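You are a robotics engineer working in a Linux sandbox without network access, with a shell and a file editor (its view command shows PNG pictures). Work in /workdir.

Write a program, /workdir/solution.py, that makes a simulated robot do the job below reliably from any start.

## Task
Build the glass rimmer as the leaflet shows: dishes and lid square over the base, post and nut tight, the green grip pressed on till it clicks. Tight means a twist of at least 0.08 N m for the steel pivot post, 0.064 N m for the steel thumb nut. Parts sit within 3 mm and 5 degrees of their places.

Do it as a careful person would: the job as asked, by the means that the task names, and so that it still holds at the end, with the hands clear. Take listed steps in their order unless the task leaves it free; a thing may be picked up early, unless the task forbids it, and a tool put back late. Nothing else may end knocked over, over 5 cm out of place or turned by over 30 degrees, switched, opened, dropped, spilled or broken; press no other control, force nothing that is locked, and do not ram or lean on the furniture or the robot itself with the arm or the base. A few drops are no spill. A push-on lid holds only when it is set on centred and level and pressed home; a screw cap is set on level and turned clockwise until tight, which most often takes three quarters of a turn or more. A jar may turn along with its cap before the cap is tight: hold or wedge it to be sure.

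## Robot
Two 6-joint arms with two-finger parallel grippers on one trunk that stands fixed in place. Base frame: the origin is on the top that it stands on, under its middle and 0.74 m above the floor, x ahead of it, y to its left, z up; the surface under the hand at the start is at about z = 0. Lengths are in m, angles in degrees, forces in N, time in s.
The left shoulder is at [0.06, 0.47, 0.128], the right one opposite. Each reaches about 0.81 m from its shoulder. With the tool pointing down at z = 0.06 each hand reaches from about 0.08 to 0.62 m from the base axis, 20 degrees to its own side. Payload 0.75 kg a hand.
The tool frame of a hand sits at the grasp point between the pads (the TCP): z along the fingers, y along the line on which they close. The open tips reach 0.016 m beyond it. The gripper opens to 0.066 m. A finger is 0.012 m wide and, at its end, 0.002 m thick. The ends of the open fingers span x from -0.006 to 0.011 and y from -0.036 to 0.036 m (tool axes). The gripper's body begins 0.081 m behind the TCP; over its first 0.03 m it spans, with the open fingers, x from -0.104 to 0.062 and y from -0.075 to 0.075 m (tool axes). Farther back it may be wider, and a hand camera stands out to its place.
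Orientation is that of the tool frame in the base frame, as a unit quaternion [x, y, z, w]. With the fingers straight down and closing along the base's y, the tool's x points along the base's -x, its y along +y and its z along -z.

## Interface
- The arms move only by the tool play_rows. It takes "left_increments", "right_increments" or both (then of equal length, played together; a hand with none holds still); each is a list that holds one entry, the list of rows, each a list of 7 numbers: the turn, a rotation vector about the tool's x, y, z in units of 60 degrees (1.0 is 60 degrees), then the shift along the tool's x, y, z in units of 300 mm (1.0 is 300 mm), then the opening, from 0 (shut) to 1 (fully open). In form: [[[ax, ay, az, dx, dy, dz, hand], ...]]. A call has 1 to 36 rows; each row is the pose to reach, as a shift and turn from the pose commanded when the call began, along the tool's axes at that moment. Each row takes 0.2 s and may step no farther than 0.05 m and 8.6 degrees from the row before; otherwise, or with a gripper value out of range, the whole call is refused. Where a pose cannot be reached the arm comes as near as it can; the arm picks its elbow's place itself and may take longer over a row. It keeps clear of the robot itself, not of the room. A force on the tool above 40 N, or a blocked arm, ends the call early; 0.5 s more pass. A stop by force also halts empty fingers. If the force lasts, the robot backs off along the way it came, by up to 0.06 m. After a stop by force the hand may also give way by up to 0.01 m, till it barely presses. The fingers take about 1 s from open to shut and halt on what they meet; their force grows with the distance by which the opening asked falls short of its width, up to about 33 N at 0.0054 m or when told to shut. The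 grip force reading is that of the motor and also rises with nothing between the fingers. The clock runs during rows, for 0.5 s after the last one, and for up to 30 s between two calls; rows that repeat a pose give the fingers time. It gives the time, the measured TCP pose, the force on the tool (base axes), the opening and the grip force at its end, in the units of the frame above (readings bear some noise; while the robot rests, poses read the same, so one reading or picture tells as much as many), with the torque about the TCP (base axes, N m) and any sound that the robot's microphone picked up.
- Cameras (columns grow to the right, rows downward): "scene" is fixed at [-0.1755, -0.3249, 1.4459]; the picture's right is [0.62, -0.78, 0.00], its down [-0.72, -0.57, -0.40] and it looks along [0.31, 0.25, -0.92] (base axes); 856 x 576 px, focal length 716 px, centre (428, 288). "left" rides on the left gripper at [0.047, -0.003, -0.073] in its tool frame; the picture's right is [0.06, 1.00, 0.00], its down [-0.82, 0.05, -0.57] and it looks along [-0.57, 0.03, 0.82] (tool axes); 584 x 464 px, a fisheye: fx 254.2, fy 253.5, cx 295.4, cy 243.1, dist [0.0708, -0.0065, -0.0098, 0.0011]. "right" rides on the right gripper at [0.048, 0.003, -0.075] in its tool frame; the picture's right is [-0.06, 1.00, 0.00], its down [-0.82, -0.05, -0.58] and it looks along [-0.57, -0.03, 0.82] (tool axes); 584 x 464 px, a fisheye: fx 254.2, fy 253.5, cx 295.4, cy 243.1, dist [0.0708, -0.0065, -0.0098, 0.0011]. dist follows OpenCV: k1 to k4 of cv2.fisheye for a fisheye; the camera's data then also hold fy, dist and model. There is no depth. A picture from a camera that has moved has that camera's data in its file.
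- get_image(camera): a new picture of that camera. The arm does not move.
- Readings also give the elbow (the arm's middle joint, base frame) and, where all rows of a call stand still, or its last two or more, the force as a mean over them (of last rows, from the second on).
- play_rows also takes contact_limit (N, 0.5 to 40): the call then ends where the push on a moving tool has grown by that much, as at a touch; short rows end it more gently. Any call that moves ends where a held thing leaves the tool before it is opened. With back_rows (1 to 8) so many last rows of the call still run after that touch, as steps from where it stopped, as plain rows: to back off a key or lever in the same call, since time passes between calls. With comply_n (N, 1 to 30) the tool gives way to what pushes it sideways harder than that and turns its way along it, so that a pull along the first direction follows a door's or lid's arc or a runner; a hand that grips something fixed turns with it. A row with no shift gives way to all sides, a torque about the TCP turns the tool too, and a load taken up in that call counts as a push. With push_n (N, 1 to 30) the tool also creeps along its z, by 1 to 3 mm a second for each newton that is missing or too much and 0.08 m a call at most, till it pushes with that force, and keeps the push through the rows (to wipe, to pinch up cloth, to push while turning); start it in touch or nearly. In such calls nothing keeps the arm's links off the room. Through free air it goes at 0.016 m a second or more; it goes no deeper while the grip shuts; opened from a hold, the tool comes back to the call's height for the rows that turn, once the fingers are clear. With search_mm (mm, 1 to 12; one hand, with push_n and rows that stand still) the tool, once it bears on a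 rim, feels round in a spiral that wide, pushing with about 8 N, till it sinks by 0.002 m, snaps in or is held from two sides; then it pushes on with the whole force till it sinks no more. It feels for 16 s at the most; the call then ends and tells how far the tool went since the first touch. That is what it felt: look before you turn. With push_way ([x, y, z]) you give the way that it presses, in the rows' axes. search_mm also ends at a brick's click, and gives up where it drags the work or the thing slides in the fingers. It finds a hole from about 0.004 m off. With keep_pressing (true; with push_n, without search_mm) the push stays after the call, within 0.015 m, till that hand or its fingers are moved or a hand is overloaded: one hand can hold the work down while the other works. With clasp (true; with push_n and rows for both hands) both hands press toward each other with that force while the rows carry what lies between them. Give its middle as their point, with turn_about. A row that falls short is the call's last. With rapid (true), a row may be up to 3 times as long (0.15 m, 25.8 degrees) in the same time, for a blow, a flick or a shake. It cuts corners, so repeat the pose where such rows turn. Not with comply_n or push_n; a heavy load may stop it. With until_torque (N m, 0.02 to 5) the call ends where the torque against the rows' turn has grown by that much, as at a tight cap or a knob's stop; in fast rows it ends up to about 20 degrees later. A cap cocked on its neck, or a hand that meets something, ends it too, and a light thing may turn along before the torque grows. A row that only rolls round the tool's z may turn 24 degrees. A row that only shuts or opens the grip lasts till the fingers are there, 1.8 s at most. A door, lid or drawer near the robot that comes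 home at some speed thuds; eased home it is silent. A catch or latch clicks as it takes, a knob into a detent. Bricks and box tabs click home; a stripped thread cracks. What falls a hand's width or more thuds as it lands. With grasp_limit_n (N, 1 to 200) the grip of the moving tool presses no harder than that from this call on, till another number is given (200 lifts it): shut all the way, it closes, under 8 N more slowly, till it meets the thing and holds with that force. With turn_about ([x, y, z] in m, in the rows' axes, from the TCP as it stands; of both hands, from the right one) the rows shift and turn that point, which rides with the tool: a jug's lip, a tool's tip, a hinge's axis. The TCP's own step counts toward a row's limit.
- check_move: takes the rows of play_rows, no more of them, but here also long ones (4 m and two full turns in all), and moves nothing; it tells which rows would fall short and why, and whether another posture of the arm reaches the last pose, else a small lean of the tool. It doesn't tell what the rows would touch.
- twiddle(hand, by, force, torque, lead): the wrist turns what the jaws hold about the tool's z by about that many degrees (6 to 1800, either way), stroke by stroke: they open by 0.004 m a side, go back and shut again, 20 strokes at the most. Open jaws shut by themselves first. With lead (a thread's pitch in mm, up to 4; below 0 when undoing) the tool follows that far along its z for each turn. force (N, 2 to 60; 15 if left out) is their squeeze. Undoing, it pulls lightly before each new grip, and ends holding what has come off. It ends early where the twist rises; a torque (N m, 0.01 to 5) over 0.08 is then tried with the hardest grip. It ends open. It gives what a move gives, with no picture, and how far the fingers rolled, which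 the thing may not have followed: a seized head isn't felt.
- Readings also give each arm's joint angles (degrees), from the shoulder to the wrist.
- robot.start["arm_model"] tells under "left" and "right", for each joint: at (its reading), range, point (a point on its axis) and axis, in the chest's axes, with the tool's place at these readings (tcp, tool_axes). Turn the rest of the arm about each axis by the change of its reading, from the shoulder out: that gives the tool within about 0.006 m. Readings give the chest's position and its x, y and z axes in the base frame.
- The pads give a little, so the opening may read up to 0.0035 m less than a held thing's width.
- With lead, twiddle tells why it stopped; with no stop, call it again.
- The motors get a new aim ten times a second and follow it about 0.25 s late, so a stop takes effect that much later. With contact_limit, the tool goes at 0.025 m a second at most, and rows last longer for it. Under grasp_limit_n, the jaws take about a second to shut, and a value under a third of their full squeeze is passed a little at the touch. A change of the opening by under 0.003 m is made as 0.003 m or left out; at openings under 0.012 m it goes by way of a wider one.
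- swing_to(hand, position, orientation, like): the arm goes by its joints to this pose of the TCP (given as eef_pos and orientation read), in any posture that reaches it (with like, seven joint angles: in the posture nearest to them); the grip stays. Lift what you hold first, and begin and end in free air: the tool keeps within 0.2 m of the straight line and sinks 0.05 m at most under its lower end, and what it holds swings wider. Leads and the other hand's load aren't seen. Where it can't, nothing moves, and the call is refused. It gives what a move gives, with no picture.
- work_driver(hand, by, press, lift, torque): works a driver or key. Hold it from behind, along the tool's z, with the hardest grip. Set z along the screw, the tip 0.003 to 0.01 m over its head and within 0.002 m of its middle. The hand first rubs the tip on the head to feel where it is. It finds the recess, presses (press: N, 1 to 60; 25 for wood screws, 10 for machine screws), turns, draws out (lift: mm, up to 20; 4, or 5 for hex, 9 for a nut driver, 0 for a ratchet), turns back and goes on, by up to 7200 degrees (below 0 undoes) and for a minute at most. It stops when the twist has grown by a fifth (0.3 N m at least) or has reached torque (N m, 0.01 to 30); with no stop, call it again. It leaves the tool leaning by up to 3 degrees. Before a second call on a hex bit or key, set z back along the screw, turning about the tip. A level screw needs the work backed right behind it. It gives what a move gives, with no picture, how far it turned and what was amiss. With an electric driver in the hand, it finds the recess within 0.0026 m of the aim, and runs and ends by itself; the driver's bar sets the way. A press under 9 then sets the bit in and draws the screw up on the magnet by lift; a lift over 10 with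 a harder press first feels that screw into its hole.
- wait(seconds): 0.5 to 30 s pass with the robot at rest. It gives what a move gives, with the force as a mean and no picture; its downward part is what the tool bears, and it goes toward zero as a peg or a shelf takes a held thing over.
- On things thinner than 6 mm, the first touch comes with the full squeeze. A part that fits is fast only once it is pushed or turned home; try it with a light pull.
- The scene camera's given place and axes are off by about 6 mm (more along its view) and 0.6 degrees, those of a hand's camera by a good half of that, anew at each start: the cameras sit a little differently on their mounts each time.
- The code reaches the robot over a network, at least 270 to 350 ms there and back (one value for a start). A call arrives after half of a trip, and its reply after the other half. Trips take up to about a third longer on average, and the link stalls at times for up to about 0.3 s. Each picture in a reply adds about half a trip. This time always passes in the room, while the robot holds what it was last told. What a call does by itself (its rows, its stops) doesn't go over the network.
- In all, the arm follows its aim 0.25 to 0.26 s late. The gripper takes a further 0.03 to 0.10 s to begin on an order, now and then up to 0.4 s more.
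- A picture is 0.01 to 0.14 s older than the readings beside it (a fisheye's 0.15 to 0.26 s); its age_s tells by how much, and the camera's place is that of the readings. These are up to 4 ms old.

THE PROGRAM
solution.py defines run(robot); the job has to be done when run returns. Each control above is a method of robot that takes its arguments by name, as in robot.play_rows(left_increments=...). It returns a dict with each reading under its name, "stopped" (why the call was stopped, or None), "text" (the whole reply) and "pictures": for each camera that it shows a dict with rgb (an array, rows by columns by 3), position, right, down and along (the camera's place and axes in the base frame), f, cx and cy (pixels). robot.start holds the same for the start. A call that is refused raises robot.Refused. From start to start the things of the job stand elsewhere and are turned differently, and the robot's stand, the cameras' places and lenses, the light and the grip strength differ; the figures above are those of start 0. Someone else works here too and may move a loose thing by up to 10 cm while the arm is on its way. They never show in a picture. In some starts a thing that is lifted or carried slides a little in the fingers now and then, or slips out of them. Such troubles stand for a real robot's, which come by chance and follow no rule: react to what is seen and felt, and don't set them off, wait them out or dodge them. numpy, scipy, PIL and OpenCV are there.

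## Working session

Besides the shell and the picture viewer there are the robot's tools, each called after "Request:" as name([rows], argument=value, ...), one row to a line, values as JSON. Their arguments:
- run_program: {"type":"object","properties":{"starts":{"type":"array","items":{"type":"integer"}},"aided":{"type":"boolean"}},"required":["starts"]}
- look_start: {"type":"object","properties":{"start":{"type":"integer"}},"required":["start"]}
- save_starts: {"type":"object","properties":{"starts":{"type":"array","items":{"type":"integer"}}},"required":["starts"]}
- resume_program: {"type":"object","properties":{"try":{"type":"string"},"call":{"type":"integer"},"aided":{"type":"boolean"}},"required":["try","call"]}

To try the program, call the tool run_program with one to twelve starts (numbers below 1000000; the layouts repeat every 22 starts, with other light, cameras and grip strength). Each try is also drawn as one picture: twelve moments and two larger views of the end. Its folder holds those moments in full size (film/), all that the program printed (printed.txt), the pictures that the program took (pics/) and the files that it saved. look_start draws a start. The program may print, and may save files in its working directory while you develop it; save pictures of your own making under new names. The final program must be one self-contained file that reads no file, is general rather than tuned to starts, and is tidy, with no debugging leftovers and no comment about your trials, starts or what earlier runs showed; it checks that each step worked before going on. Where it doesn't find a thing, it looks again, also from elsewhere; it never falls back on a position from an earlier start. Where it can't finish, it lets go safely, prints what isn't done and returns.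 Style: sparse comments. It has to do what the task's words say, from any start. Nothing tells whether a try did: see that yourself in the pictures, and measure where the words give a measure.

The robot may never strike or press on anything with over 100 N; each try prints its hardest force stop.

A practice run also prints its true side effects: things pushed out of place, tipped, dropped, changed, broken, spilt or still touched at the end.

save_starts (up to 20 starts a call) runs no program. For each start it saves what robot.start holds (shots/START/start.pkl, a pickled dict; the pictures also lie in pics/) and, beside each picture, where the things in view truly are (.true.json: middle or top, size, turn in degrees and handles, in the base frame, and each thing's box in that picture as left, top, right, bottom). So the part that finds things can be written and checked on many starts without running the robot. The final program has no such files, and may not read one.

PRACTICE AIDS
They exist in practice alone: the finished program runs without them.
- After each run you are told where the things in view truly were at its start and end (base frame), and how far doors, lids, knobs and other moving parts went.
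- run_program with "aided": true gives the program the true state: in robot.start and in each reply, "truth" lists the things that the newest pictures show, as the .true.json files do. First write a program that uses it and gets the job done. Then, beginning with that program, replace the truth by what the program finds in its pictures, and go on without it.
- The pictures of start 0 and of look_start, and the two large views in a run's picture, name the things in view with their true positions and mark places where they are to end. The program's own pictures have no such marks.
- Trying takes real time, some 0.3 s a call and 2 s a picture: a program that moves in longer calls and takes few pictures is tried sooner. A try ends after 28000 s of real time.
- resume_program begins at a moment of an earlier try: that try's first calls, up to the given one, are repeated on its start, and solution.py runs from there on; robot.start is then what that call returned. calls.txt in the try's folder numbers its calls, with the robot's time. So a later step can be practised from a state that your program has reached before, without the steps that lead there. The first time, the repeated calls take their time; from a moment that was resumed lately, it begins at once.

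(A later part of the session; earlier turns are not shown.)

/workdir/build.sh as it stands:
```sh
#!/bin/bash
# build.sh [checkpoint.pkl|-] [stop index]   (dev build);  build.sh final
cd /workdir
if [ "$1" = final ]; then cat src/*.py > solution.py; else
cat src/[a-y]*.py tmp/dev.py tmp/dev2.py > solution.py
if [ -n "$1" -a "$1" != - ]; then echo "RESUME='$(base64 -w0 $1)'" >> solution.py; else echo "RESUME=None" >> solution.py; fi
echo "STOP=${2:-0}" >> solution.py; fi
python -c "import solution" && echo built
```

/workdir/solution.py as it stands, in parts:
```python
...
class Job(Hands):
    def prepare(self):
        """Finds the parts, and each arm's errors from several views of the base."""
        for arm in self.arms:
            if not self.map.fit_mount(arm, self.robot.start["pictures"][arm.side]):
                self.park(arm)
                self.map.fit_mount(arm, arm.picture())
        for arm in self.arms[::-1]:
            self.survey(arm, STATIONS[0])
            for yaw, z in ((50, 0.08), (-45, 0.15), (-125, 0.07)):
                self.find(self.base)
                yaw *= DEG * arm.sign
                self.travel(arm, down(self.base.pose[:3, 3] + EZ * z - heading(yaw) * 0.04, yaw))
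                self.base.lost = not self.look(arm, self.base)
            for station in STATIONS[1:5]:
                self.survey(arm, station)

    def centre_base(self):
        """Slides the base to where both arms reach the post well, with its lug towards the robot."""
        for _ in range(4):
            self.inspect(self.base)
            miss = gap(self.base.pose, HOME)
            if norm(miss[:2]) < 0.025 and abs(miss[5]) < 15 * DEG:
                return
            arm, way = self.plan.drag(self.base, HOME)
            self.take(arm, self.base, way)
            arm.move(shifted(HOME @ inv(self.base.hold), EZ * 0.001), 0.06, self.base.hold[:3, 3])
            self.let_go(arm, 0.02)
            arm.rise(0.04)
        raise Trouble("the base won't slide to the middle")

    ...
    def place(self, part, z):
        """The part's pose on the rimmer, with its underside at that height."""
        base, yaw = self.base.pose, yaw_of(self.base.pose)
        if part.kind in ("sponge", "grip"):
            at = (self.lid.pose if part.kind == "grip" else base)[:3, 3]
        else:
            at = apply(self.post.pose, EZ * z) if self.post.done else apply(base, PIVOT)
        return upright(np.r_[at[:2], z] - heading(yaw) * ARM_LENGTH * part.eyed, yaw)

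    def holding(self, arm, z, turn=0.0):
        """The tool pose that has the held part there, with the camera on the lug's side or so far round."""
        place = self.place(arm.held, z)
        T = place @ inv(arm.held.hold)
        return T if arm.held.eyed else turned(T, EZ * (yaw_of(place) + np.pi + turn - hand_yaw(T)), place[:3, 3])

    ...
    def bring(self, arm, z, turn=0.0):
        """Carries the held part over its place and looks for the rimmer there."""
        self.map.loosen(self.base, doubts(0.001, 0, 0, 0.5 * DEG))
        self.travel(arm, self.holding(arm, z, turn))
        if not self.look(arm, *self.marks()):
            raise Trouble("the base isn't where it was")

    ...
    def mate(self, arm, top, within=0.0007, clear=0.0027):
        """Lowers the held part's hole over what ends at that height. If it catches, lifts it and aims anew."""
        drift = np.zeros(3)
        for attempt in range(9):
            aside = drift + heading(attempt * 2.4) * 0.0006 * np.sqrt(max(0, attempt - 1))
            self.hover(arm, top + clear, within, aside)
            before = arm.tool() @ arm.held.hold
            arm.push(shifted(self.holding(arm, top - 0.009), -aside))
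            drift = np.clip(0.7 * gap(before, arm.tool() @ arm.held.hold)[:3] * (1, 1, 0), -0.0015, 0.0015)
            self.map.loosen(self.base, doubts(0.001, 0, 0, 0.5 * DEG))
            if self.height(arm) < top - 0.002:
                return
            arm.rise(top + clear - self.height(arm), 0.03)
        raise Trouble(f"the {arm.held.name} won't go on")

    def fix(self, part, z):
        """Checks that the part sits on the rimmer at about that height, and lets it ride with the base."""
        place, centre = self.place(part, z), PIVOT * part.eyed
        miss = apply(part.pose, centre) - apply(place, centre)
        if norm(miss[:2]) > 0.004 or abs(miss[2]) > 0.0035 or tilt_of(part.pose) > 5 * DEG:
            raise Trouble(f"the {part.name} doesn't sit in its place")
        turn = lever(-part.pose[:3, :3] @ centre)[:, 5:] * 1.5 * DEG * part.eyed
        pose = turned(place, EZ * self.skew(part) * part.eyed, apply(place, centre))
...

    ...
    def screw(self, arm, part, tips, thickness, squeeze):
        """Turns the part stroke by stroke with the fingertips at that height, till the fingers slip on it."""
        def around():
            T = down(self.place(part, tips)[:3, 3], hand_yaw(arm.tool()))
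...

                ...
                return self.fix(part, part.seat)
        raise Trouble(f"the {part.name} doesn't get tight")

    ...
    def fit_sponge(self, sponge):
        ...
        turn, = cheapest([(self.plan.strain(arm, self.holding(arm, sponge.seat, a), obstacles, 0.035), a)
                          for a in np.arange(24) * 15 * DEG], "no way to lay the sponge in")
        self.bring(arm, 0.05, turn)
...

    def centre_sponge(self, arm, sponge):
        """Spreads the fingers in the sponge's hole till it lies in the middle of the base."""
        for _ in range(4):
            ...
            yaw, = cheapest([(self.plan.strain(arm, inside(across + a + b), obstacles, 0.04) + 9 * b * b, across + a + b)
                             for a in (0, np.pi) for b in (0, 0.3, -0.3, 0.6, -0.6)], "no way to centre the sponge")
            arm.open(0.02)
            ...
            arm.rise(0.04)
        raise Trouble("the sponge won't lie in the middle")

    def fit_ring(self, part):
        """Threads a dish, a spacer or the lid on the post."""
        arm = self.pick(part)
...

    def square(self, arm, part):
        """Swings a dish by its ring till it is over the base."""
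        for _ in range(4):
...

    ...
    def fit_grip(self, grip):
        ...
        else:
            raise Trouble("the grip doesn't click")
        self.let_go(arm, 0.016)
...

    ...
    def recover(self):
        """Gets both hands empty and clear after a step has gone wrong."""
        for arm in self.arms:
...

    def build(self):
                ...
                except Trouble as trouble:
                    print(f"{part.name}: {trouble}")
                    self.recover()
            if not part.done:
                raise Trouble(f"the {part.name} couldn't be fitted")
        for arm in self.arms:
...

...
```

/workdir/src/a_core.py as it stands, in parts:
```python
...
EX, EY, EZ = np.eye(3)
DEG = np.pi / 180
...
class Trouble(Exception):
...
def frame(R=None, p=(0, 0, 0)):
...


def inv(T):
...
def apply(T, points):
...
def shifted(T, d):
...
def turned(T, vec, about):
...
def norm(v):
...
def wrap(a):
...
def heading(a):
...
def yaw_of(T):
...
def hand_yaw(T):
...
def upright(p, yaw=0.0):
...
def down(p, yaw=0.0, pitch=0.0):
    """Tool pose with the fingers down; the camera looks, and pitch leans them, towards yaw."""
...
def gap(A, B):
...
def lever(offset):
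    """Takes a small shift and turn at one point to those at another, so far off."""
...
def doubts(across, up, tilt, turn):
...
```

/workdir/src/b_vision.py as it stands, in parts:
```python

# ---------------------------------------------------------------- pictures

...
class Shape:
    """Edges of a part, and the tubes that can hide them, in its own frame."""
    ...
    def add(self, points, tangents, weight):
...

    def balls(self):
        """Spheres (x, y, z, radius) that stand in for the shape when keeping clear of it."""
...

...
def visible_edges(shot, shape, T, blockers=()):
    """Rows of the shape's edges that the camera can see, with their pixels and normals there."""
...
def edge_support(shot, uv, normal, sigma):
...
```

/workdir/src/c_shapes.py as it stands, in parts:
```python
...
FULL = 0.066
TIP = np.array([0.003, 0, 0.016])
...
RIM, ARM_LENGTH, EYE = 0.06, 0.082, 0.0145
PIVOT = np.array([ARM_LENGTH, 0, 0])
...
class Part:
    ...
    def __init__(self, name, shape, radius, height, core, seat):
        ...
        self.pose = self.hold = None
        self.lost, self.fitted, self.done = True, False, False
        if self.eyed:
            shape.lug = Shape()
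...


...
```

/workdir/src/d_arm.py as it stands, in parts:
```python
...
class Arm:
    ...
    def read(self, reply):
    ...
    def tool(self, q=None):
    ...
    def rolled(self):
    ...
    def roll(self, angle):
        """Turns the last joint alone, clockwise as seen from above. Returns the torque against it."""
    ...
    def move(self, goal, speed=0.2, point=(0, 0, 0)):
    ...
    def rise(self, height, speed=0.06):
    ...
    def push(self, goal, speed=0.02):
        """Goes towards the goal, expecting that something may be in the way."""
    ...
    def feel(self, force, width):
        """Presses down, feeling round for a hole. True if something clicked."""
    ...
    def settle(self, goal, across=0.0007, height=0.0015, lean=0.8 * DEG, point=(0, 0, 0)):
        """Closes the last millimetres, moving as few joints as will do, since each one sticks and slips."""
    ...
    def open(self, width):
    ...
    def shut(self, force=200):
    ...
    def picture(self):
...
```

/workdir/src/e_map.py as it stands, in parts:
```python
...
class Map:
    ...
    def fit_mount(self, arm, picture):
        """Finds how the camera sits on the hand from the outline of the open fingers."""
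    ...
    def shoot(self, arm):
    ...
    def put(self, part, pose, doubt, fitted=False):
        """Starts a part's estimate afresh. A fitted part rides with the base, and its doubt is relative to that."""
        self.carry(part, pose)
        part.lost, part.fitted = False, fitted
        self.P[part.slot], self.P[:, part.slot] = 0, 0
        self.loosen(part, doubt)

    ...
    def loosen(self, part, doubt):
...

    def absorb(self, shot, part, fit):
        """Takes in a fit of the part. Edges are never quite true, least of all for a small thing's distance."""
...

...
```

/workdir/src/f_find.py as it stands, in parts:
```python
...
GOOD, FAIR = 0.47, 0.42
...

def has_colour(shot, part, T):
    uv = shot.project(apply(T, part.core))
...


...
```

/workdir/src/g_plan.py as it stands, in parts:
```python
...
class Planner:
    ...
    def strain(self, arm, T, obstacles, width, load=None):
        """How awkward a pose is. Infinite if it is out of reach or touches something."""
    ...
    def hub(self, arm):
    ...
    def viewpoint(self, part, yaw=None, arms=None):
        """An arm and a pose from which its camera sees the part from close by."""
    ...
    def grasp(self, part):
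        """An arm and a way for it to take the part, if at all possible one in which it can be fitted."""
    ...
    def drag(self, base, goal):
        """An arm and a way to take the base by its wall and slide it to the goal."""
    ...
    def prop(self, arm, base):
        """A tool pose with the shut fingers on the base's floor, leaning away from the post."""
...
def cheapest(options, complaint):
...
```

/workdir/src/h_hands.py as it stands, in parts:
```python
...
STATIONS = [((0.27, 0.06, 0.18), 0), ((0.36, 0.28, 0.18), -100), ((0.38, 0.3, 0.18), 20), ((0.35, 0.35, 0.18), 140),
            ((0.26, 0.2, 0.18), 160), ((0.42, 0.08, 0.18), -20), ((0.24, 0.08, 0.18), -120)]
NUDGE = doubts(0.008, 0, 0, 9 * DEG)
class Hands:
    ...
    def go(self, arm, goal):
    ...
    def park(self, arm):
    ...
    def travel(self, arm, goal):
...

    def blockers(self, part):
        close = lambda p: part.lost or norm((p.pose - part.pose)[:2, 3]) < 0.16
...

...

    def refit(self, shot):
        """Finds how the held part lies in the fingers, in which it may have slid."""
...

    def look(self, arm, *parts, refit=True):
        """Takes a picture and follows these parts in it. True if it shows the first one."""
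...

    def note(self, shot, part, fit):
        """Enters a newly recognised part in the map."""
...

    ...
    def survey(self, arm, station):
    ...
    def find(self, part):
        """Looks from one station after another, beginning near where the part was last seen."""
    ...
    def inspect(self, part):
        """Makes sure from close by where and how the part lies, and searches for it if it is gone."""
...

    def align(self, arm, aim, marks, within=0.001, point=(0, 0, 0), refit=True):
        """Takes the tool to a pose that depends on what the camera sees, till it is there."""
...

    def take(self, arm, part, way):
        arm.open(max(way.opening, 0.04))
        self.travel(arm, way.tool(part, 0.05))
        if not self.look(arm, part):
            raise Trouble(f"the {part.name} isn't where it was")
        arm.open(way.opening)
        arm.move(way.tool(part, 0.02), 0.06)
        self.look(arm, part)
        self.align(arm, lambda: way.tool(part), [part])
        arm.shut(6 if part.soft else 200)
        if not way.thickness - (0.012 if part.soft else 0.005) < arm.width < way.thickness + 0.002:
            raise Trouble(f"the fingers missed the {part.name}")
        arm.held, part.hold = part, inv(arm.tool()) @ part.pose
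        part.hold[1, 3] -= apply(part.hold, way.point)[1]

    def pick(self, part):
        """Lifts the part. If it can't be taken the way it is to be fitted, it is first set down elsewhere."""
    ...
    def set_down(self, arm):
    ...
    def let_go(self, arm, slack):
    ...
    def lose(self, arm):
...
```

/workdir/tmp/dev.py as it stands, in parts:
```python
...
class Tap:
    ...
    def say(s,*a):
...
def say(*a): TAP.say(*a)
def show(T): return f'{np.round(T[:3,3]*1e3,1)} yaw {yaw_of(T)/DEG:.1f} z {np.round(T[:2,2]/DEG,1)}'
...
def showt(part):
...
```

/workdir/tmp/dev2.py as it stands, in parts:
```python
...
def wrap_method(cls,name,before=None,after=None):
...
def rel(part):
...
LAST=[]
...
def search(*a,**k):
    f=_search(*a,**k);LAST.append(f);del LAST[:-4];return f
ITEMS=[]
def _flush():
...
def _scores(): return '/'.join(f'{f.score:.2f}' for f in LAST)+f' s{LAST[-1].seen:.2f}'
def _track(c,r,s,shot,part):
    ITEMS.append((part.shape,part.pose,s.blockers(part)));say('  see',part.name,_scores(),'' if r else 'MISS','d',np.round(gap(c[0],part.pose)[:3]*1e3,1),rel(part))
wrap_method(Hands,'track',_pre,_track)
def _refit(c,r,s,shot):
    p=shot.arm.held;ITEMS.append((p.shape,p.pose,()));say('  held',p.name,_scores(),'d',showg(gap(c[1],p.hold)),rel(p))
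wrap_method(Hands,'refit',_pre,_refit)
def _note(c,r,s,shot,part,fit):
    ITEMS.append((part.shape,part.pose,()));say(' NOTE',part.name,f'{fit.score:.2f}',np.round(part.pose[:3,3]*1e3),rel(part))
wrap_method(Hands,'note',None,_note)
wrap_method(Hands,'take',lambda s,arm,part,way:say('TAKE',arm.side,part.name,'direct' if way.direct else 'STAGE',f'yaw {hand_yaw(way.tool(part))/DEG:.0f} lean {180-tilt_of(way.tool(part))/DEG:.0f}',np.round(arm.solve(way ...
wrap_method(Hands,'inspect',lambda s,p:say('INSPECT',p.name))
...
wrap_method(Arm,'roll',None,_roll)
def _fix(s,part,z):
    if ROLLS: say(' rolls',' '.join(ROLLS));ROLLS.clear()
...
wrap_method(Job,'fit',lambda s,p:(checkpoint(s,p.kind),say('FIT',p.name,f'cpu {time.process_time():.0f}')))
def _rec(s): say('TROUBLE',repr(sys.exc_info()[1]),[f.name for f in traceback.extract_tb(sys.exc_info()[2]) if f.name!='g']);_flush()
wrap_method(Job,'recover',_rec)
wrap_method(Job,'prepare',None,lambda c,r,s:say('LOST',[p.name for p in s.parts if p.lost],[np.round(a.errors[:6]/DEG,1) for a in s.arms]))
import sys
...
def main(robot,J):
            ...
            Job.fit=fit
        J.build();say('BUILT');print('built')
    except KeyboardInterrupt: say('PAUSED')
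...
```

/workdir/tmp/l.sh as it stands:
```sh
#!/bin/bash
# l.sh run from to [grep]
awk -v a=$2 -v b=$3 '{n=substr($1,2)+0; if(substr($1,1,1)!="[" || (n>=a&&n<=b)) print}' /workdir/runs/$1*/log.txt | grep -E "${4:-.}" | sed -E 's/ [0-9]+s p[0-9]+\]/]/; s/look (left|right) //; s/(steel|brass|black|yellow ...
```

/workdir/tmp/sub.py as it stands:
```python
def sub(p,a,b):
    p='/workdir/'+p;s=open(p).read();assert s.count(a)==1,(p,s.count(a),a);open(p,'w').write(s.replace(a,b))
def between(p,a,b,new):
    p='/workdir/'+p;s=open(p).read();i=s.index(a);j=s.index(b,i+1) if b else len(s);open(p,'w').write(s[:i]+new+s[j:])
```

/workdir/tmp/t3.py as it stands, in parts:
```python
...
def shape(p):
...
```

View /workdir/runs/028_start12/film.png

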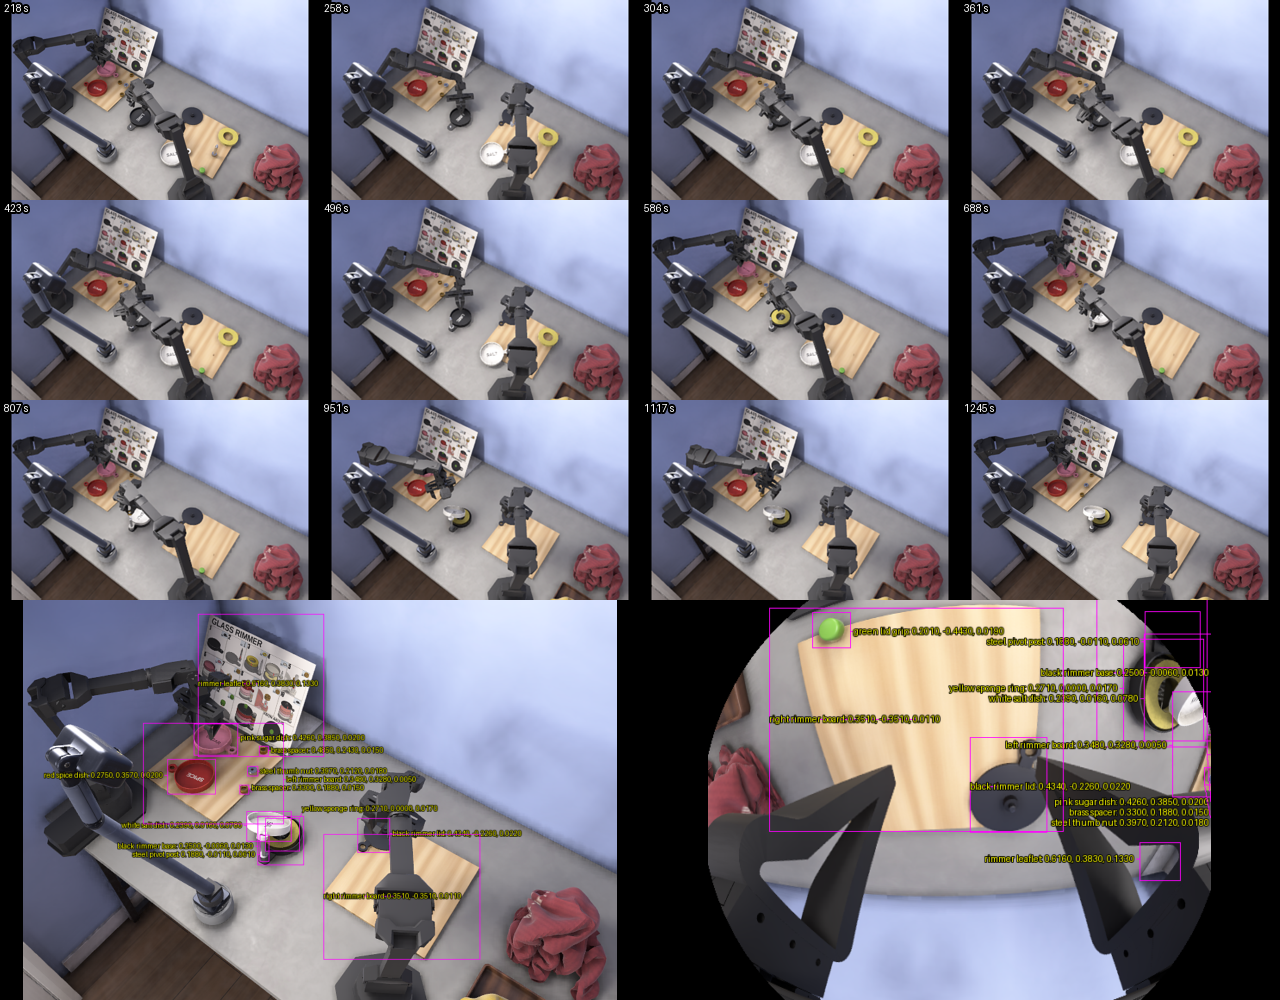

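```bash
cd /workdir && python tmp/m.py 028 3 1.0 380,330,800,760 365 396 399 445 359 393; W=175 tmp/l.sh 028 446 520 | head -40
```

```text
[449] == checkpoint spacer
[449] FIT spacer cpu 15
[449] INSPECT spacer
[456] NOTE spacer 0.47 [196 -8 40.] err [5.5 0 3.8] 22/0
[456] TAKE right spacer direct yaw -25 lean 12 [82 32 78 -16 73 114.]
[462] see spacer 0.60 s0.68 d [-3.2 1.5 -3.9] err [2.2 1.4 -0 ] 22/0
[464] see spacer 0.55 s0.68 d [-0.6 0.2 -0.6] err [1.6 1.7 -0.7] 23/0
[469] settle True 4 [0.4 -0.6 -1.3][0.3 0.1 0 ]
[470] see spacer 0.49 s0.74 d [-0.7 0.3 -0.9] err [0.8 2 -1.6] 24/0
[476] settle True 6 [0.2 -0.6 -0.7][0.4 -0.1 0 ]
[477] see spacer 0.48 s0.74 d [-0.2 -0 -0.1] err [0.6 2 -1.7] 24/0
[478] width 0.0272 28.1
[479] held spacer 0.50/0.55 s0.70 d [0.1 0.2 -5.6][0.5 -7.4 0.6]err [-2.5 3.7 3.4] 32/0
[481] held spacer 0.46/0.48 s0.77 d [0.1 0.1 -0.4][-0 -0.2 -0.1]err [-1.9 3.3 3.2] 32/7
[482] > play_rows {} heard: thud
[483] > play_rows {} heard: thud
[485] TROUBLE Trouble('the spacer is no longer in the fingers') ['build', 'fit', 'fit_ring', 'bring', 'look', 'refit', 'lose']
[487] == checkpoint spacer
[487] FIT spacer cpu 19
[487] INSPECT spacer
[487] SURVEY right ((0.24, 0.08, 0.18), -120)
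[490] see base 0.70 s0.29 d [-1 -0.4 -0 ] err [6.4 0.2 0.1] yaw -1.5
[490] SURVEY right ((0.27, 0.06, 0.18), 0)
[492] see base 0.65 s0.14 d [-0.2 -0.4 -0 ] err [6.2 -0.3 0.1] yaw -1.5
[492] SURVEY left ((0.24, 0.08, 0.18), -120)
[495] see base 0.21/0.42 s0.41 MISS d [0 0 0.] err [6.2 -0.3 0.1] yaw -1.5
[495] SURVEY left ((0.27, 0.06, 0.18), 0)
[497] see base 0.35/0.00 s0.00 MISS d [0 0 0.] err [6.2 -0.3 0.1] yaw -1.5
[497] SURVEY right ((0.26, 0.2, 0.18), 160)
[501] see base 0.73 s0.33 d [-0.6 -0.1 0 ] err [5.6 -0.3 0.1] yaw -1.6
[501] see lid 0.70 s0.49 d [0.1 0.4 0.2] err [3.8 -5.4 2.2] yaw -0.5
[501] SURVEY left ((0.26, 0.2, 0.18), 160)
[506] see base 0.43/0.32 s0.40 d [-0.5 -0.2 0 ] err [5.1 -0.9 0.1] yaw -1.6
[506] see red dish 0.66 s0.83 d [-0.2 0.4 0.1] err [2.3 1.2 -1.2] yaw 0.4 2/0
[506] NOTE nut 0.56 [401 212 7.] err [3.8 -0.4 -2.4]
[506] SURVEY right ((0.42, 0.08, 0.18), -20)
[510] see base 0.00/0.00 s0.00 MISS d [0 0 0.] err [5.3 -1.4 0.1] yaw -1.6
[510] see lid 0.74 s1.00 d [-0.4 -0.1 -0.7] err [3.3 -5.7 1.5] yaw -0.4
[510] SURVEY left ((0.42, 0.08, 0.18), -20)
[513] see base 0.00/0.62 s0.14 MISS d [0 0 0.] err [5.2 -1.5 0.2] yaw -1.6
```

View /workdir/tmp/a.png

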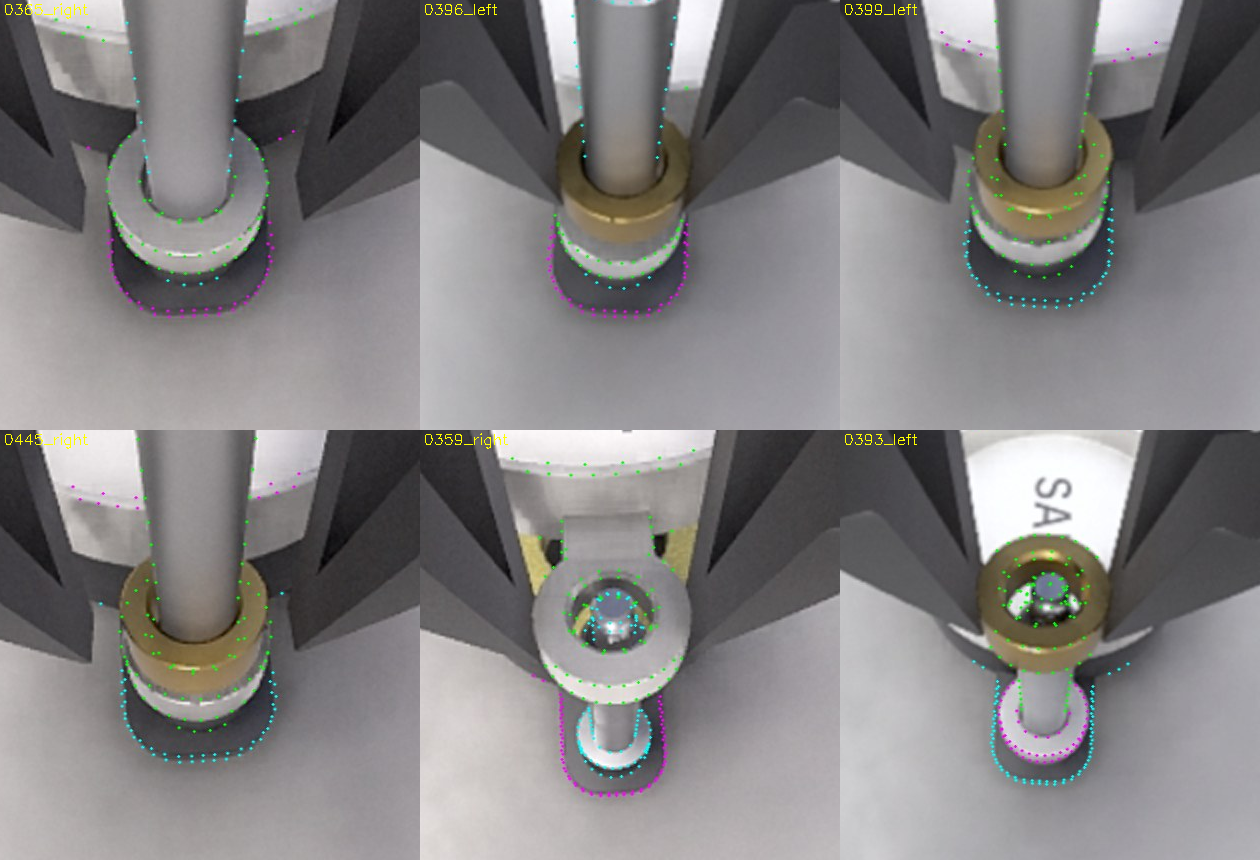

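```bash
cd /workdir && python - <<'E'
exec(open('tmp/sub.py').read())
sub('src/b_vision.py','''    def balls(self):''','''    def join(self, other, T):
        """Takes in another shape that stands upright on this one's x axis."""
        x, _, z = T[:3, 3]
        self.add(apply(T, other.edges[:, :3]), other.edges[:, 3:6] @ T[:3, :3].T, other.edges[:, 6])
        self.rods += [(at + x, radius, low + z, high + z, *rest) for at, radius, low, high, *rest in other.rods]
        self.tubes += [(at + x, inner, outer, low + z, high + z) for at, inner, outer, low, high in other.tubes]

    def balls(self):''')
sub('src/c_shapes.py','''        self.lost, self.fitted, self.done = True, False, False
''','''        self.lost, self.fitted, self.done, self.seen = True, False, False, False
''')
sub('src/f_find.py','''def has_colour(''','''def likeliest(shot, shape, poses, blockers):
    def support(T):
        keep, rows, uv, normal = visible_edges(shot, shape, T, blockers)
        return keep.any() and edge_support(shot, uv[keep], normal[keep], 2) @ rows[keep, 6] / (rows[keep, 6].sum() + 10)
    return max(poses, key=support)


def has_colour(''')
sub('src/e_map.py','''    def absorb(self''','''    def own_doubt(self, part):
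        return 1.5 * self.P[np.ix_(part.slot, part.slot)] * part.fitted + doubts(0.0005, 0.0005, 0.3 * DEG, 0.3 * DEG)

    def absorb(self''')
between('src/h_hands.py','    def blockers(','    def refit(','''    def blockers(self, part, ignore=()):
        close = lambda p: part.lost or norm((p.pose - part.pose)[:2, 3]) < 0.16
        return [(p.shape, p.pose) for p in self.parts if p is not part and p not in ignore and not p.lost and close(p)]

    def track(self, shot, part):
        """Corrects the map by the part's outline, the base's with all that is on it. False if it isn't near its place."""
        members = [part] + [p for p in self.parts if p.fitted and part is self.base]
        whole = Shape()
        whole.lug = part.shape.lug
        for member in members:
            whole.join(member.shape, inv(part.pose) @ member.pose)
        blockers, doubt = self.blockers(part, members), self.map.doubt(shot.arm, part)
        fit = search(shot, whole, part.pose, doubt, blockers)
        if fit.score < GOOD or fit.worth < fit.score - 0.03:
            wider = search(shot, whole, part.pose, doubt + NUDGE, blockers)
            if wider.score > max(GOOD, fit.score + 0.04) and wider.seen > 0.25:
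                self.map.loosen(part, NUDGE)
                fit = wider
        if fit.score < FAIR:
            return False
        if len(members) == 1:
            self.map.absorb(shot, part, fit)
        else:
            self.track_each(shot, members, inv(shot.pose) @ fit.pose @ inv(part.pose))
        return True

    def track_each(self, shot, members, to_camera):
        for part, seen in [(p, to_camera @ p.pose) for p in members]:
            fit = search(shot, part.shape, shot.pose @ seen, self.map.own_doubt(part), self.blockers(part), 1)
            part.seen = fit.score > FAIR or has_colour(shot, part, fit.pose)
            if fit.score > FAIR and part.kind != "spacer":
                self.map.absorb(shot, part, fit)

''')
between('src/h_hands.py','    def look(','    def note(','''    def look(self, arm, part=None, refit=True):
        """Takes a picture, and follows what is held and that part in it."""
        shot = self.map.shoot(arm)
        if arm.held and arm.width < 0.001:
            self.lose(arm)
        if arm.held and refit and not arm.held.soft:
            self.refit(shot)
        if part and not self.track(shot, part):
            raise Trouble(f"the {part.name} isn't where it was")
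        return shot

''')
between('src/h_hands.py','    def align(','    def take(','''    def align(self, arm, aim, mark, within=0.001, point=(0, 0, 0)):
        """Takes the tool to a pose that depends on what the camera sees, till it is there."""
        for _ in range(4):
            if norm(gap(arm.tool(), aim())[:3]) > 0.005:
                arm.move(aim(), 0.05)
            arm.settle(aim(), within, point=point)
            self.look(arm, mark)
            miss = apply(aim(), point) - apply(arm.tool(), point)
            if norm(miss[:2]) < 1.4 * within and abs(miss[2]) < 0.002:
                return

''')
sub('src/h_hands.py','''        if not self.look(arm, part):
            raise Trouble(f"the {part.name} isn't where it was")
        arm.open(way.opening)''','''        self.look(arm, part)
        arm.open(way.opening)''')
sub('src/h_hands.py','''lambda: way.tool(part), [part])''','''lambda: way.tool(part), part)''')
E
cat > src/i_job.py <<'E'


# ---------------------------------------------------------------- the job

HOME = upright((0.282, 0, 0), np.pi)
STUD_TOP, SHOULDER, POST_TOP, PEG_TOP = 0.018, 0.1, 0.1145, 0.118
SHOVE = doubts(0.0012, 0, 0, 0.6 * DEG)


def swivel(part, angle):
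    """The doubt of a dish or the lid that may have swung round the post by so much."""
    turn = lever(-part.pose[:3, :3] @ PIVOT)[:, 5:] * angle * part.eyed
    return turn @ turn.T


class Job(Hands):

    def prepare(self):
        """Finds the parts, and each arm's errors from several views of the base."""
        for arm in self.arms:
            if not self.map.fit_mount(arm, self.robot.start["pictures"][arm.side]):
                self.park(arm)
                self.map.fit_mount(arm, arm.picture())
        for arm in self.arms[::-1]:
            self.survey(arm, STATIONS[0])
            for yaw, z in ((50, 0.08), (-45, 0.15), (-125, 0.07)):
                self.find(self.base)
                yaw *= DEG * arm.sign
                self.travel(arm, down(self.base.pose[:3, 3] + EZ * z - heading(yaw) * 0.04, yaw))
                self.base.lost = not self.track(self.map.shoot(arm), self.base)
            for station in STATIONS[1:5]:
                self.survey(arm, station)

    def centre_base(self):
        """Slides the base to where both arms reach the post well, with its lug towards the robot."""
        for _ in range(4):
            self.inspect(self.base)
            miss = gap(self.base.pose, HOME)
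            if norm(miss[:2]) < 0.025 and abs(miss[5]) < 15 * DEG:
                return
            arm, way = self.plan.drag(self.base, HOME)
            self.take(arm, self.base, way)
            arm.move(shifted(HOME @ inv(self.base.hold), EZ * 0.001), 0.06, self.base.hold[:3, 3])
            self.let_go(arm, 0.02)
            arm.rise(0.04)
        raise Trouble("the base won't slide to the middle")

    def place(self, part, z):
        """The part's pose on the rimmer, with its underside at that height."""
        base, yaw = self.base.pose, yaw_of(self.base.pose)
        if part.kind in ("sponge", "grip"):
            at = (self.lid.pose if part.kind == "grip" else base)[:3, 3]
        else:
            at = apply(self.post.pose, EZ * z) if self.post.fitted else apply(base, PIVOT)
        return upright(np.r_[at[:2], z] - heading(yaw) * ARM_LENGTH * part.eyed, yaw)

    def offset(self, part, z):
        """How far the part's hole is from its place at that height."""
        return apply(part.pose, PIVOT * part.eyed) - apply(self.place(part, z), PIVOT * part.eyed)

    def skew(self, part):
        return wrap(yaw_of(part.pose) - yaw_of(self.base.pose))

    def holding(self, arm, z, turn=0.0):
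        """The tool pose that has the held part there, with the camera on the lug's side or so far round."""
        place = self.place(arm.held, z)
        T = place @ inv(arm.held.hold)
        return T if arm.held.eyed else turned(T, EZ * (yaw_of(place) + np.pi + turn - hand_yaw(T)), place[:3, 3])

    def height(self, arm):
        return apply(arm.tool() @ arm.held.hold, PIVOT * arm.held.eyed)[2]

    def view_rimmer(self, arm, z):
        arm.open(FULL)
        self.travel(arm, down(np.r_[apply(self.base.pose, PIVOT)[:2], z], yaw_of(self.base.pose) + np.pi))
        self.map.loosen(self.base, SHOVE)
        return self.look(arm, self.base)

    def bring(self, arm, z, turn=0.0):
        """Carries the held part over its place and looks for the rimmer there."""
        self.map.loosen(self.base, SHOVE)
        self.travel(arm, self.holding(arm, z, turn))
        self.look(arm, self.base)

    def hover(self, arm, z, within, aside=np.zeros(3)):
        point = apply(arm.held.hold, PIVOT * arm.held.eyed)
        self.align(arm, lambda: shifted(self.holding(arm, z), -aside), self.base, within, point)

    def mate(self, arm, top, within=0.0007, clear=0.0027):
        """Lowers the held part's hole over what ends at that height. If it catches, lifts it and aims anew."""
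        drift = np.zeros(3)
        for attempt in range(9):
            aside = drift + heading(attempt * 2.4) * 0.0006 * np.sqrt(max(0, attempt - 1))
            self.hover(arm, top + clear, within, aside)
            before = arm.tool() @ arm.held.hold
            arm.push(shifted(self.holding(arm, top - 0.009), -aside))
            drift = np.clip(0.7 * gap(before, arm.tool() @ arm.held.hold)[:3] * (1, 1, 0), -0.0015, 0.0015)
            self.map.loosen(self.base, SHOVE)
            if self.height(arm) < top - 0.002:
                return
            arm.rise(top + clear - self.height(arm), 0.03)
        raise Trouble(f"the {arm.held.name} won't go on")

    def fix(self, part, z, slack=0.0005):
        """Checks that the part lies on the rimmer at about that height, and lets it ride with the base."""
        miss, place = self.offset(part, z), self.place(part, z)
        if norm(miss[:2]) > 0.008 or abs(miss[2]) > 0.005:
            raise Trouble(f"the {part.name} doesn't sit in its place")
        pose = turned(place, EZ * self.skew(part) * part.eyed, apply(place, PIVOT))
        self.map.put(part, pose, doubts(0.0003, slack, 0.2 * DEG, 0.2 * DEG) + swivel(part, 1.5 * DEG), fitted=True)

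    def check(self, arm, part):
        self.map.loosen(self.base, SHOVE)
        self.look(arm, self.base)
        if not part.seen:
            raise Trouble(f"the {part.name} isn't to be seen in its place")

    def on_rimmer(self, part):
        """Looks whether a part that was last known over its place has stayed there, and notes where."""
        if part.pose is None or norm(self.offset(part, 0)[:2]) > 0.03:
            return False
        part.lost, part.fitted = True, False
        shot = self.view_rimmer(self.arms[part.kind != "spacer"], 0.135 if self.post.done else 0.14)
        blockers = self.blockers(part)
        heights = {"post": (0.0075, 0.01, 0.013), "nut": (0.101, 0.1045, 0.108), "grip": (0.108, 0.113),
                   "spacer": (part.seat, SHOULDER)}.get(part.kind, (part.seat,))
        guesses = [(self.place(part, z), doubts(0.0015, 0.001, DEG, DEG)) for z in heights]
        if not part.small:
            spins = np.arange(-30, 30) * 6 * DEG if part.eyed else [0]
            poses = [turned(self.place(part, z), EZ * a, apply(self.base.pose, PIVOT))
                     for z in np.arange(part.seat, SHOULDER if part.eyed else 0.02, 0.008) for a in spins]
            guesses.append((likeliest(shot, part.shape, poses, blockers), doubts(0.005, 0.006, 5 * DEG, 4 * DEG)))
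        fits = [search(shot, part.shape, T, doubt, blockers) for T, doubt in guesses]
        fits = [fit for fit in fits if fit.score > GOOD and has_colour(shot, part, fit.pose)]
        if fits:
            fit = max(fits, key=lambda f: f.worth)
            self.map.put(part, fit.pose, doubts(0.001, 0.001, DEG, DEG))
        return bool(fits)

    def screw(self, arm, part, tips, thickness, squeeze):
        """Turns the part stroke by stroke with the fingertips at that height, till the fingers slip on it."""
        def around():
            T = down(self.place(part, tips)[:3, 3], hand_yaw(arm.tool()))
            return T @ frame(None, (-0.0005, 0, -TIP[2]))

        arm.open(thickness + 0.013)
        arm.move(around(), 0.04)
        idle = np.mean([arm.roll(6 * DEG) for _ in range(13)][1:])
        for _ in range(12):
            arm.roll(-150 * DEG - arm.rolled())
            self.map.loosen(self.base, SHOVE)
            self.map.loosen(part, doubts(0, 0.001, 0, 0))
            self.align(arm, around, self.base)
            arm.shut(squeeze)
            if abs(arm.width - thickness + 0.001) > 0.003:
                raise Trouble(f"the fingers missed the {part.name}")
            tight = False
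            while arm.rolled() < 100 * DEG and not tight:
                tight = arm.roll(45 * DEG) > idle + 0.06 and np.mean([arm.roll(6 * DEG) for _ in range(9)]) > idle + 0.09
            arm.open(thickness + 0.013)
            if tight:
                self.check(arm, part)
                if part.pose[2, 3] < part.seat + 0.003:
                    return self.fix(part, part.seat)
        raise Trouble(f"the {part.name} doesn't get tight")

    def prop_base(self, arm):
        self.propping = arm
        self.go(arm, shifted(self.plan.prop(arm, self.base), EZ * 0.06))
        self.look(arm, self.base)
        arm.open(0)
        T = self.plan.prop(arm, self.base)
        arm.move(shifted(T, EZ * 0.012), 0.06)
        arm.push(shifted(T, -EZ * 0.008))
        self.map.loosen(self.base, 3 * SHOVE)

    def free_base(self):
        arm, self.propping = self.propping, None
        if arm:
            arm.rise(0.05)

    def fit_post(self, post, there):
        arm = self.plan.grasp(post)[0]
        self.view_rimmer(arm, 0.14 if there else 0.105)
        if not there:
            arm = self.pick(post)
        self.go(arm, shifted(self.plan.hub(arm), EZ * 0.02))
        self.prop_base(self.arms[arm is self.arms[0]])
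        if there:
            self.view_rimmer(arm, 0.14)
        else:
            self.bring(arm, 0.05)
            self.mate(arm, STUD_TOP, 0.001, 0.006)
            self.let_go(arm, 0.012)
        self.fix(post, min(post.pose[2, 3], STUD_TOP - 0.005), 0.002)
        self.check(arm, post)
        self.screw(arm, post, 0.078, 0.014, 200)
        arm.rise(0.06)
        self.park(arm)
        self.free_base()

    def fit_sponge(self, sponge, there):
        arm = self.arms[1]
        if not there:
            arm = self.pick(sponge)
            obstacles = self.plan.obstacles(arm, [sponge, self.base], 0.01)
            turn, = cheapest([(self.plan.strain(arm, self.holding(arm, sponge.seat, a), obstacles, 0.035), a)
                              for a in np.arange(24) * 15 * DEG], "no way to lay the sponge in")
            self.bring(arm, 0.05, turn)
            self.align(arm, lambda: self.holding(arm, 0.031, turn), self.base)
            arm.move(self.holding(arm, sponge.seat + 0.003, turn), 0.03)
            self.let_go(arm, 0.029 - arm.width)
            arm.rise(0.04)
        self.centre_sponge(arm, sponge)

    def centre_sponge(self, arm, sponge):
        """Spreads the fingers in the sponge's hole till it lies in the middle of the base."""
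        for _ in range(5):
            arm.open(FULL)
            self.travel(*self.plan.viewpoint(sponge, arms=[arm]))
            self.map.loosen(sponge, doubts(0.003, 0.002, DEG, 0))
            self.map.loosen(self.base, SHOVE)
            self.track(self.look(arm, sponge), self.base)
            miss = self.offset(sponge, sponge.seat)
            if norm(miss[:2]) < 0.0018 and miss[2] < 0.005:
                return self.fix(sponge, sponge.seat + 0.002, 0.001)
            obstacles = self.plan.obstacles(arm, [sponge, self.base], 0.003)
            inside = lambda yaw: down(self.base.pose[:3, 3] + EZ * 0.016, yaw) @ frame(None, -TIP)
            across = np.arctan2(miss[1], miss[0]) + np.pi / 2
            yaw, = cheapest([(self.plan.strain(arm, inside(across + a + b), obstacles, 0.04) + 9 * b * b, across + a + b)
                             for a in (0, np.pi) for b in (0, 0.3, -0.3, 0.6, -0.6)], "no way to centre the sponge")
            arm.open(0.02)
            self.travel(arm, shifted(inside(yaw), EZ * 0.03))
            self.align(arm, lambda: inside(yaw), self.base)
            arm.open(0.041)
            arm.open(0.025)
            arm.rise(0.04)
        raise Trouble("the sponge won't lie in the middle")

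    def take_again(self, part):
        arm, way = self.plan.grasp(part)
        self.take(arm, part, way, self.base)
        return arm

    def fit_ring(self, part, there):
        """Threads a dish, a spacer or the lid on the post."""
        if there:
            arm = self.take_again(part)
            arm.move(self.holding(arm, self.height(arm) + 0.002), 0.03, apply(part.hold, PIVOT * part.eyed))
        else:
            arm = self.pick(part)
            self.bring(arm, 0.135)
            self.mate(arm, POST_TOP, 0.0015, 0.0035)
        if self.height(arm) > SHOULDER - 0.003:
            self.mate(arm, SHOULDER)
        if self.height(arm) > part.seat + 0.008:
            arm.push(self.holding(arm, part.seat + 0.005), 0.04)
        self.look(arm, self.base, refit=False)
        arm.push(self.holding(arm, part.seat - 0.001))
        self.let_go(arm, 0.014)
        self.fix(part, part.seat)
        self.square(arm, part)
        arm.rise(0.135 - arm.tool()[2, 3])

    def square(self, arm, part):
        """Swings a dish by its ring till it is over the base."""
        for _ in range(5):
            self.check(arm, part)
            if not part.eyed or abs(self.skew(part)) < 0.7 * DEG:
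                return
            arm.shut()
            before, pivot = arm.tool(), apply(part.pose, PIVOT)
            arm.settle(turned(before, -EZ * self.skew(part), pivot), 0.002, 0.003, 0.4 * DEG)
            part.pose = turned(part.pose, EZ * gap(before, arm.tool())[5], pivot)
            self.fix(part, part.seat)
            arm.open(0.043)

    def fit_nut(self, nut, there):
        arm = self.arms[0]
        if there:
            self.view_rimmer(arm, 0.15)
        else:
            arm = self.pick(nut)
            self.bring(arm, 0.14)
            self.mate(arm, POST_TOP)
            self.let_go(arm, 0.012)
        self.fix(nut, min(nut.pose[2, 3], POST_TOP - 0.0065), 0.002)
        self.check(arm, nut)
        self.screw(arm, nut, nut.seat + 0.008, 0.03, 12)
        arm.rise(0.04)

    def fit_grip(self, grip, there):
        arm = self.take_again(grip) if there else self.pick(grip)
        self.map.loosen(self.lid, swivel(self.lid, DEG))
        if not there:
            self.bring(arm, 0.15)
        for attempt in range(5):
            if attempt or not there:
                self.hover(arm, PEG_TOP + 0.003, 0.0007)
            clicked = arm.feel(18, 3) or self.height(arm) < PEG_TOP - 0.003 and arm.feel(30, 1)
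            self.map.loosen(self.lid, swivel(self.lid, 2 * DEG))
            if clicked:
                break
            arm.rise(PEG_TOP + 0.006 - self.height(arm), 0.03)
        else:
            raise Trouble("the grip doesn't click")
        self.let_go(arm, 0.016)
        self.fix(grip, grip.seat, 0.002)
        self.check(arm, grip)
        arm.rise(0.04)

    def fit(self, part):
        if part is self.base:
            self.centre_base()
        else:
            there = self.on_rimmer(part)
            if not there:
                self.inspect(part)
            steps = {"post": self.fit_post, "sponge": self.fit_sponge, "nut": self.fit_nut, "grip": self.fit_grip}
            steps.get(part.kind, self.fit_ring)(part, there)
        part.done = True

    def recover(self):
        """Gets both hands empty and clear after a step has gone wrong."""
        for arm in self.arms:
            if arm is self.propping:
                continue
            if arm.held is self.base:
                self.let_go(arm, 0.02)
            if arm.held:
                self.set_down(arm)
            arm.open(max(arm.grip * FULL, min(FULL, arm.width + 0.014)))
            self.park(arm)
        self.free_base()

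    def build(self):
        if self.base.pose is None:
            self.prepare()
        for part in self.parts:
            for attempt in range(8):
                if part.done:
                    break
                try:
                    if attempt:
                        self.recover()
                    self.fit(part)
                except Trouble as trouble:
                    print(f"{part.name}: {trouble}")
            if not part.done:
                raise Trouble(f"the {part.name} couldn't be fitted")
        for arm in self.arms:
            self.park(arm)
E
python - <<'E'
exec(open('/workdir/tmp/sub.py').read())
between('src/h_hands.py','    def take(','        arm.shut(6','''    def take(self, arm, part, way, mark=None):
        mark = mark or part
        arm.open(max(way.opening, 0.04))
        self.travel(arm, way.tool(part, 0.05))
        self.look(arm, mark)
        arm.open(way.opening)
        arm.move(way.tool(part, 0.02), 0.06)
        self.look(arm, mark)
        self.align(arm, lambda: way.tool(part), mark)
''')
sub('src/h_hands.py','''        arm.held, part.hold = part, inv''','''        part.fitted = False
        arm.held, part.hold = part, inv''')
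sub('src/i_job.py','''            self.map.put(part, fit.pose, doubts(0.001, 0.001, DEG, DEG))
''','''            self.map.put(part, fit.pose, doubts(0.001, 0.001, DEG, DEG), fitted=True)
''')
sub('src/i_job.py','''        arm = self.arms[1]
        if not there:
''','''        arm, sponge.fitted = self.arms[1], False
        if not there:
''')
sub('src/i_job.py','''if self.post.fitted else apply''','''if self.post.fitted and not self.post.lost else apply''')
sub('src/i_job.py','''self.post.fitted and not self.post.lost else''','''self.post.fitted else''')
sub('src/i_job.py','''0.135 if self.post.done else 0.14)''','''0.15)''')
sub('tmp/dev2.py',"lambda s,arm,part,way:say('TAKE'","lambda s,arm,part,way,*a:say('TAKE'")
between('tmp/dev2.py','def _track(','def _refit(','''EACH=[]
def _track(c,r,s,shot,part):
    ITEMS.extend((p.shape,p.pose,s.blockers(p)) for p in s.parts if p is part or p.fitted and part is s.base)
    n=1+sum(p.fitted for p in s.parts)*(part is s.base);n=n if n>1 and r else 0
    top=[p for p in s.parts if p.eyed and p.fitted]
    say('  see',part.name,'/'.join(f'{f.score:.2f}' for f in LAST[:len(LAST)-n]),f's{LAST[0].seen:.2f}',' '.join(f'{f.score*100:.0f}' for f in LAST[len(LAST)-n:]),'' if r else 'MISS','d',np.round(gap(c[0],part.pose)[:3]*1e3,1),rel(part),('skews '+' '.join(f'{s.skew(p)/DEG:.1f}' for p in top)) if top and part is s.base else '')
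wrap_method(Hands,'track',_pre,_track)
''')
sub('tmp/dev2.py','del LAST[:-4]','del LAST[:-16]')
sub('tmp/dev2.py','def _fix(s,part,z):','def _fix(s,part,z,*a):')
between('tmp/dev2.py','def _rec(s)',"wrap_method(Job,'prepare'",'''def _init(s,*a):
    Exception.__init__(s,*a);say('TROUBLE',*a,[f.name for f in traceback.extract_stack() if f.name not in('g','_init','run','main','<module>')][-7:]);_flush()
Trouble.__init__=_init
wrap_method(Job,'on_rimmer',None,lambda c,r,s,p:r and say('THERE',p.name,show(p.pose),showt(p)))
''')
sub('tmp/dev2.py',"J.build();say('BUILT');print('built')","J.build();say('BUILT',[f'{p.kind} {showt(p)}' for p in J.parts]);print('built')")
E
cd /workdir; ./build.sh runs/028_start12/ck_spacer_366.pkl 0
```

```text
built
```

Request:
resume_program(try="runs/028_start12", call=366, aided=true)

```text
start 12: the program ran to its end; ended at 1727 s after 541 calls; force stops 0; side effects: none; picture: runs/029_start12/film.png
truly, at the start (base frame, m): black rimmer base middle [0.247, 0.029, 0.013], turned 126.0 degrees; yellow sponge ring middle [0.448, -0.456, 0.018], turned 44.0 degrees; white salt dish middle [0.202, -0.287, 0.021], turned -45.0 degrees; brass spacer middle [0.395, 0.262, 0.015], turned -159.0 degrees; pink sugar dish middle [0.426, 0.385, 0.02], turned -90.0 degrees; brass spacer middle [0.485, 0.243, 0.015], turned 159.0 degrees; red spice dish middle [0.275, 0.357, 0.02], turned 101.0 degrees; brass spacer middle [0.33, 0.188, 0.015], turned 11.0 degrees; black rimmer lid middle [0.435, -0.225, 0.022], turned 165.0 degrees; steel pivot post middle [0.315, -0.447, 0.062], turned -179.0 degrees; steel thumb nut middle [0.397, 0.212, 0.018], turned 0.0 degrees; green lid grip middle [0.203, -0.444, 0.019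], turned 152.0 degrees; left rimmer board middle [0.348, 0.328, 0.005], turned -90.0 degrees; right rimmer board middle [0.353, -0.351, 0.011], turned -89.0 degrees; rimmer leaflet middle [0.616, 0.383, 0.133], turned -90.0 degrees
truly, at the end (base frame, m): black rimmer base middle [0.242, 0.0, 0.013], turned 171.0 degrees; white salt dish middle [0.243, 0.0, 0.037], turned 172.0 degrees; brass spacer middle [0.18, 0.009, 0.042], turned 102.0 degrees; pink sugar dish middle [0.243, 0.002, 0.059], turned 172.0 degrees; brass spacer middle [0.18, 0.009, 0.064], turned -54.0 degrees; red spice dish middle [0.243, -0.002, 0.081], turned 170.0 degrees; brass spacer middle [0.18, 0.009, 0.086], turned 166.0 degrees; black rimmer lid middle [0.243, 0.006, 0.105], turned 176.0 degrees; steel pivot post middle [0.18, 0.01, 0.061], turned -150.0 degrees; steel thumb nut middle [0.18, 0.01, 0.109], turned 158.0 degrees; green lid grip middle [0.261, 0.005, 0.118], turned 136.0 degrees; left rimmer board middle [0.347, 0.329, 0.005], turned -90.0 degrees; right rimmer board middle [0.351, -0.351, 0.011], turned -89.0 degrees; rimmer leaflet middle [0.616, 0.383, 0.133], turned -90.0 degrees
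built
```

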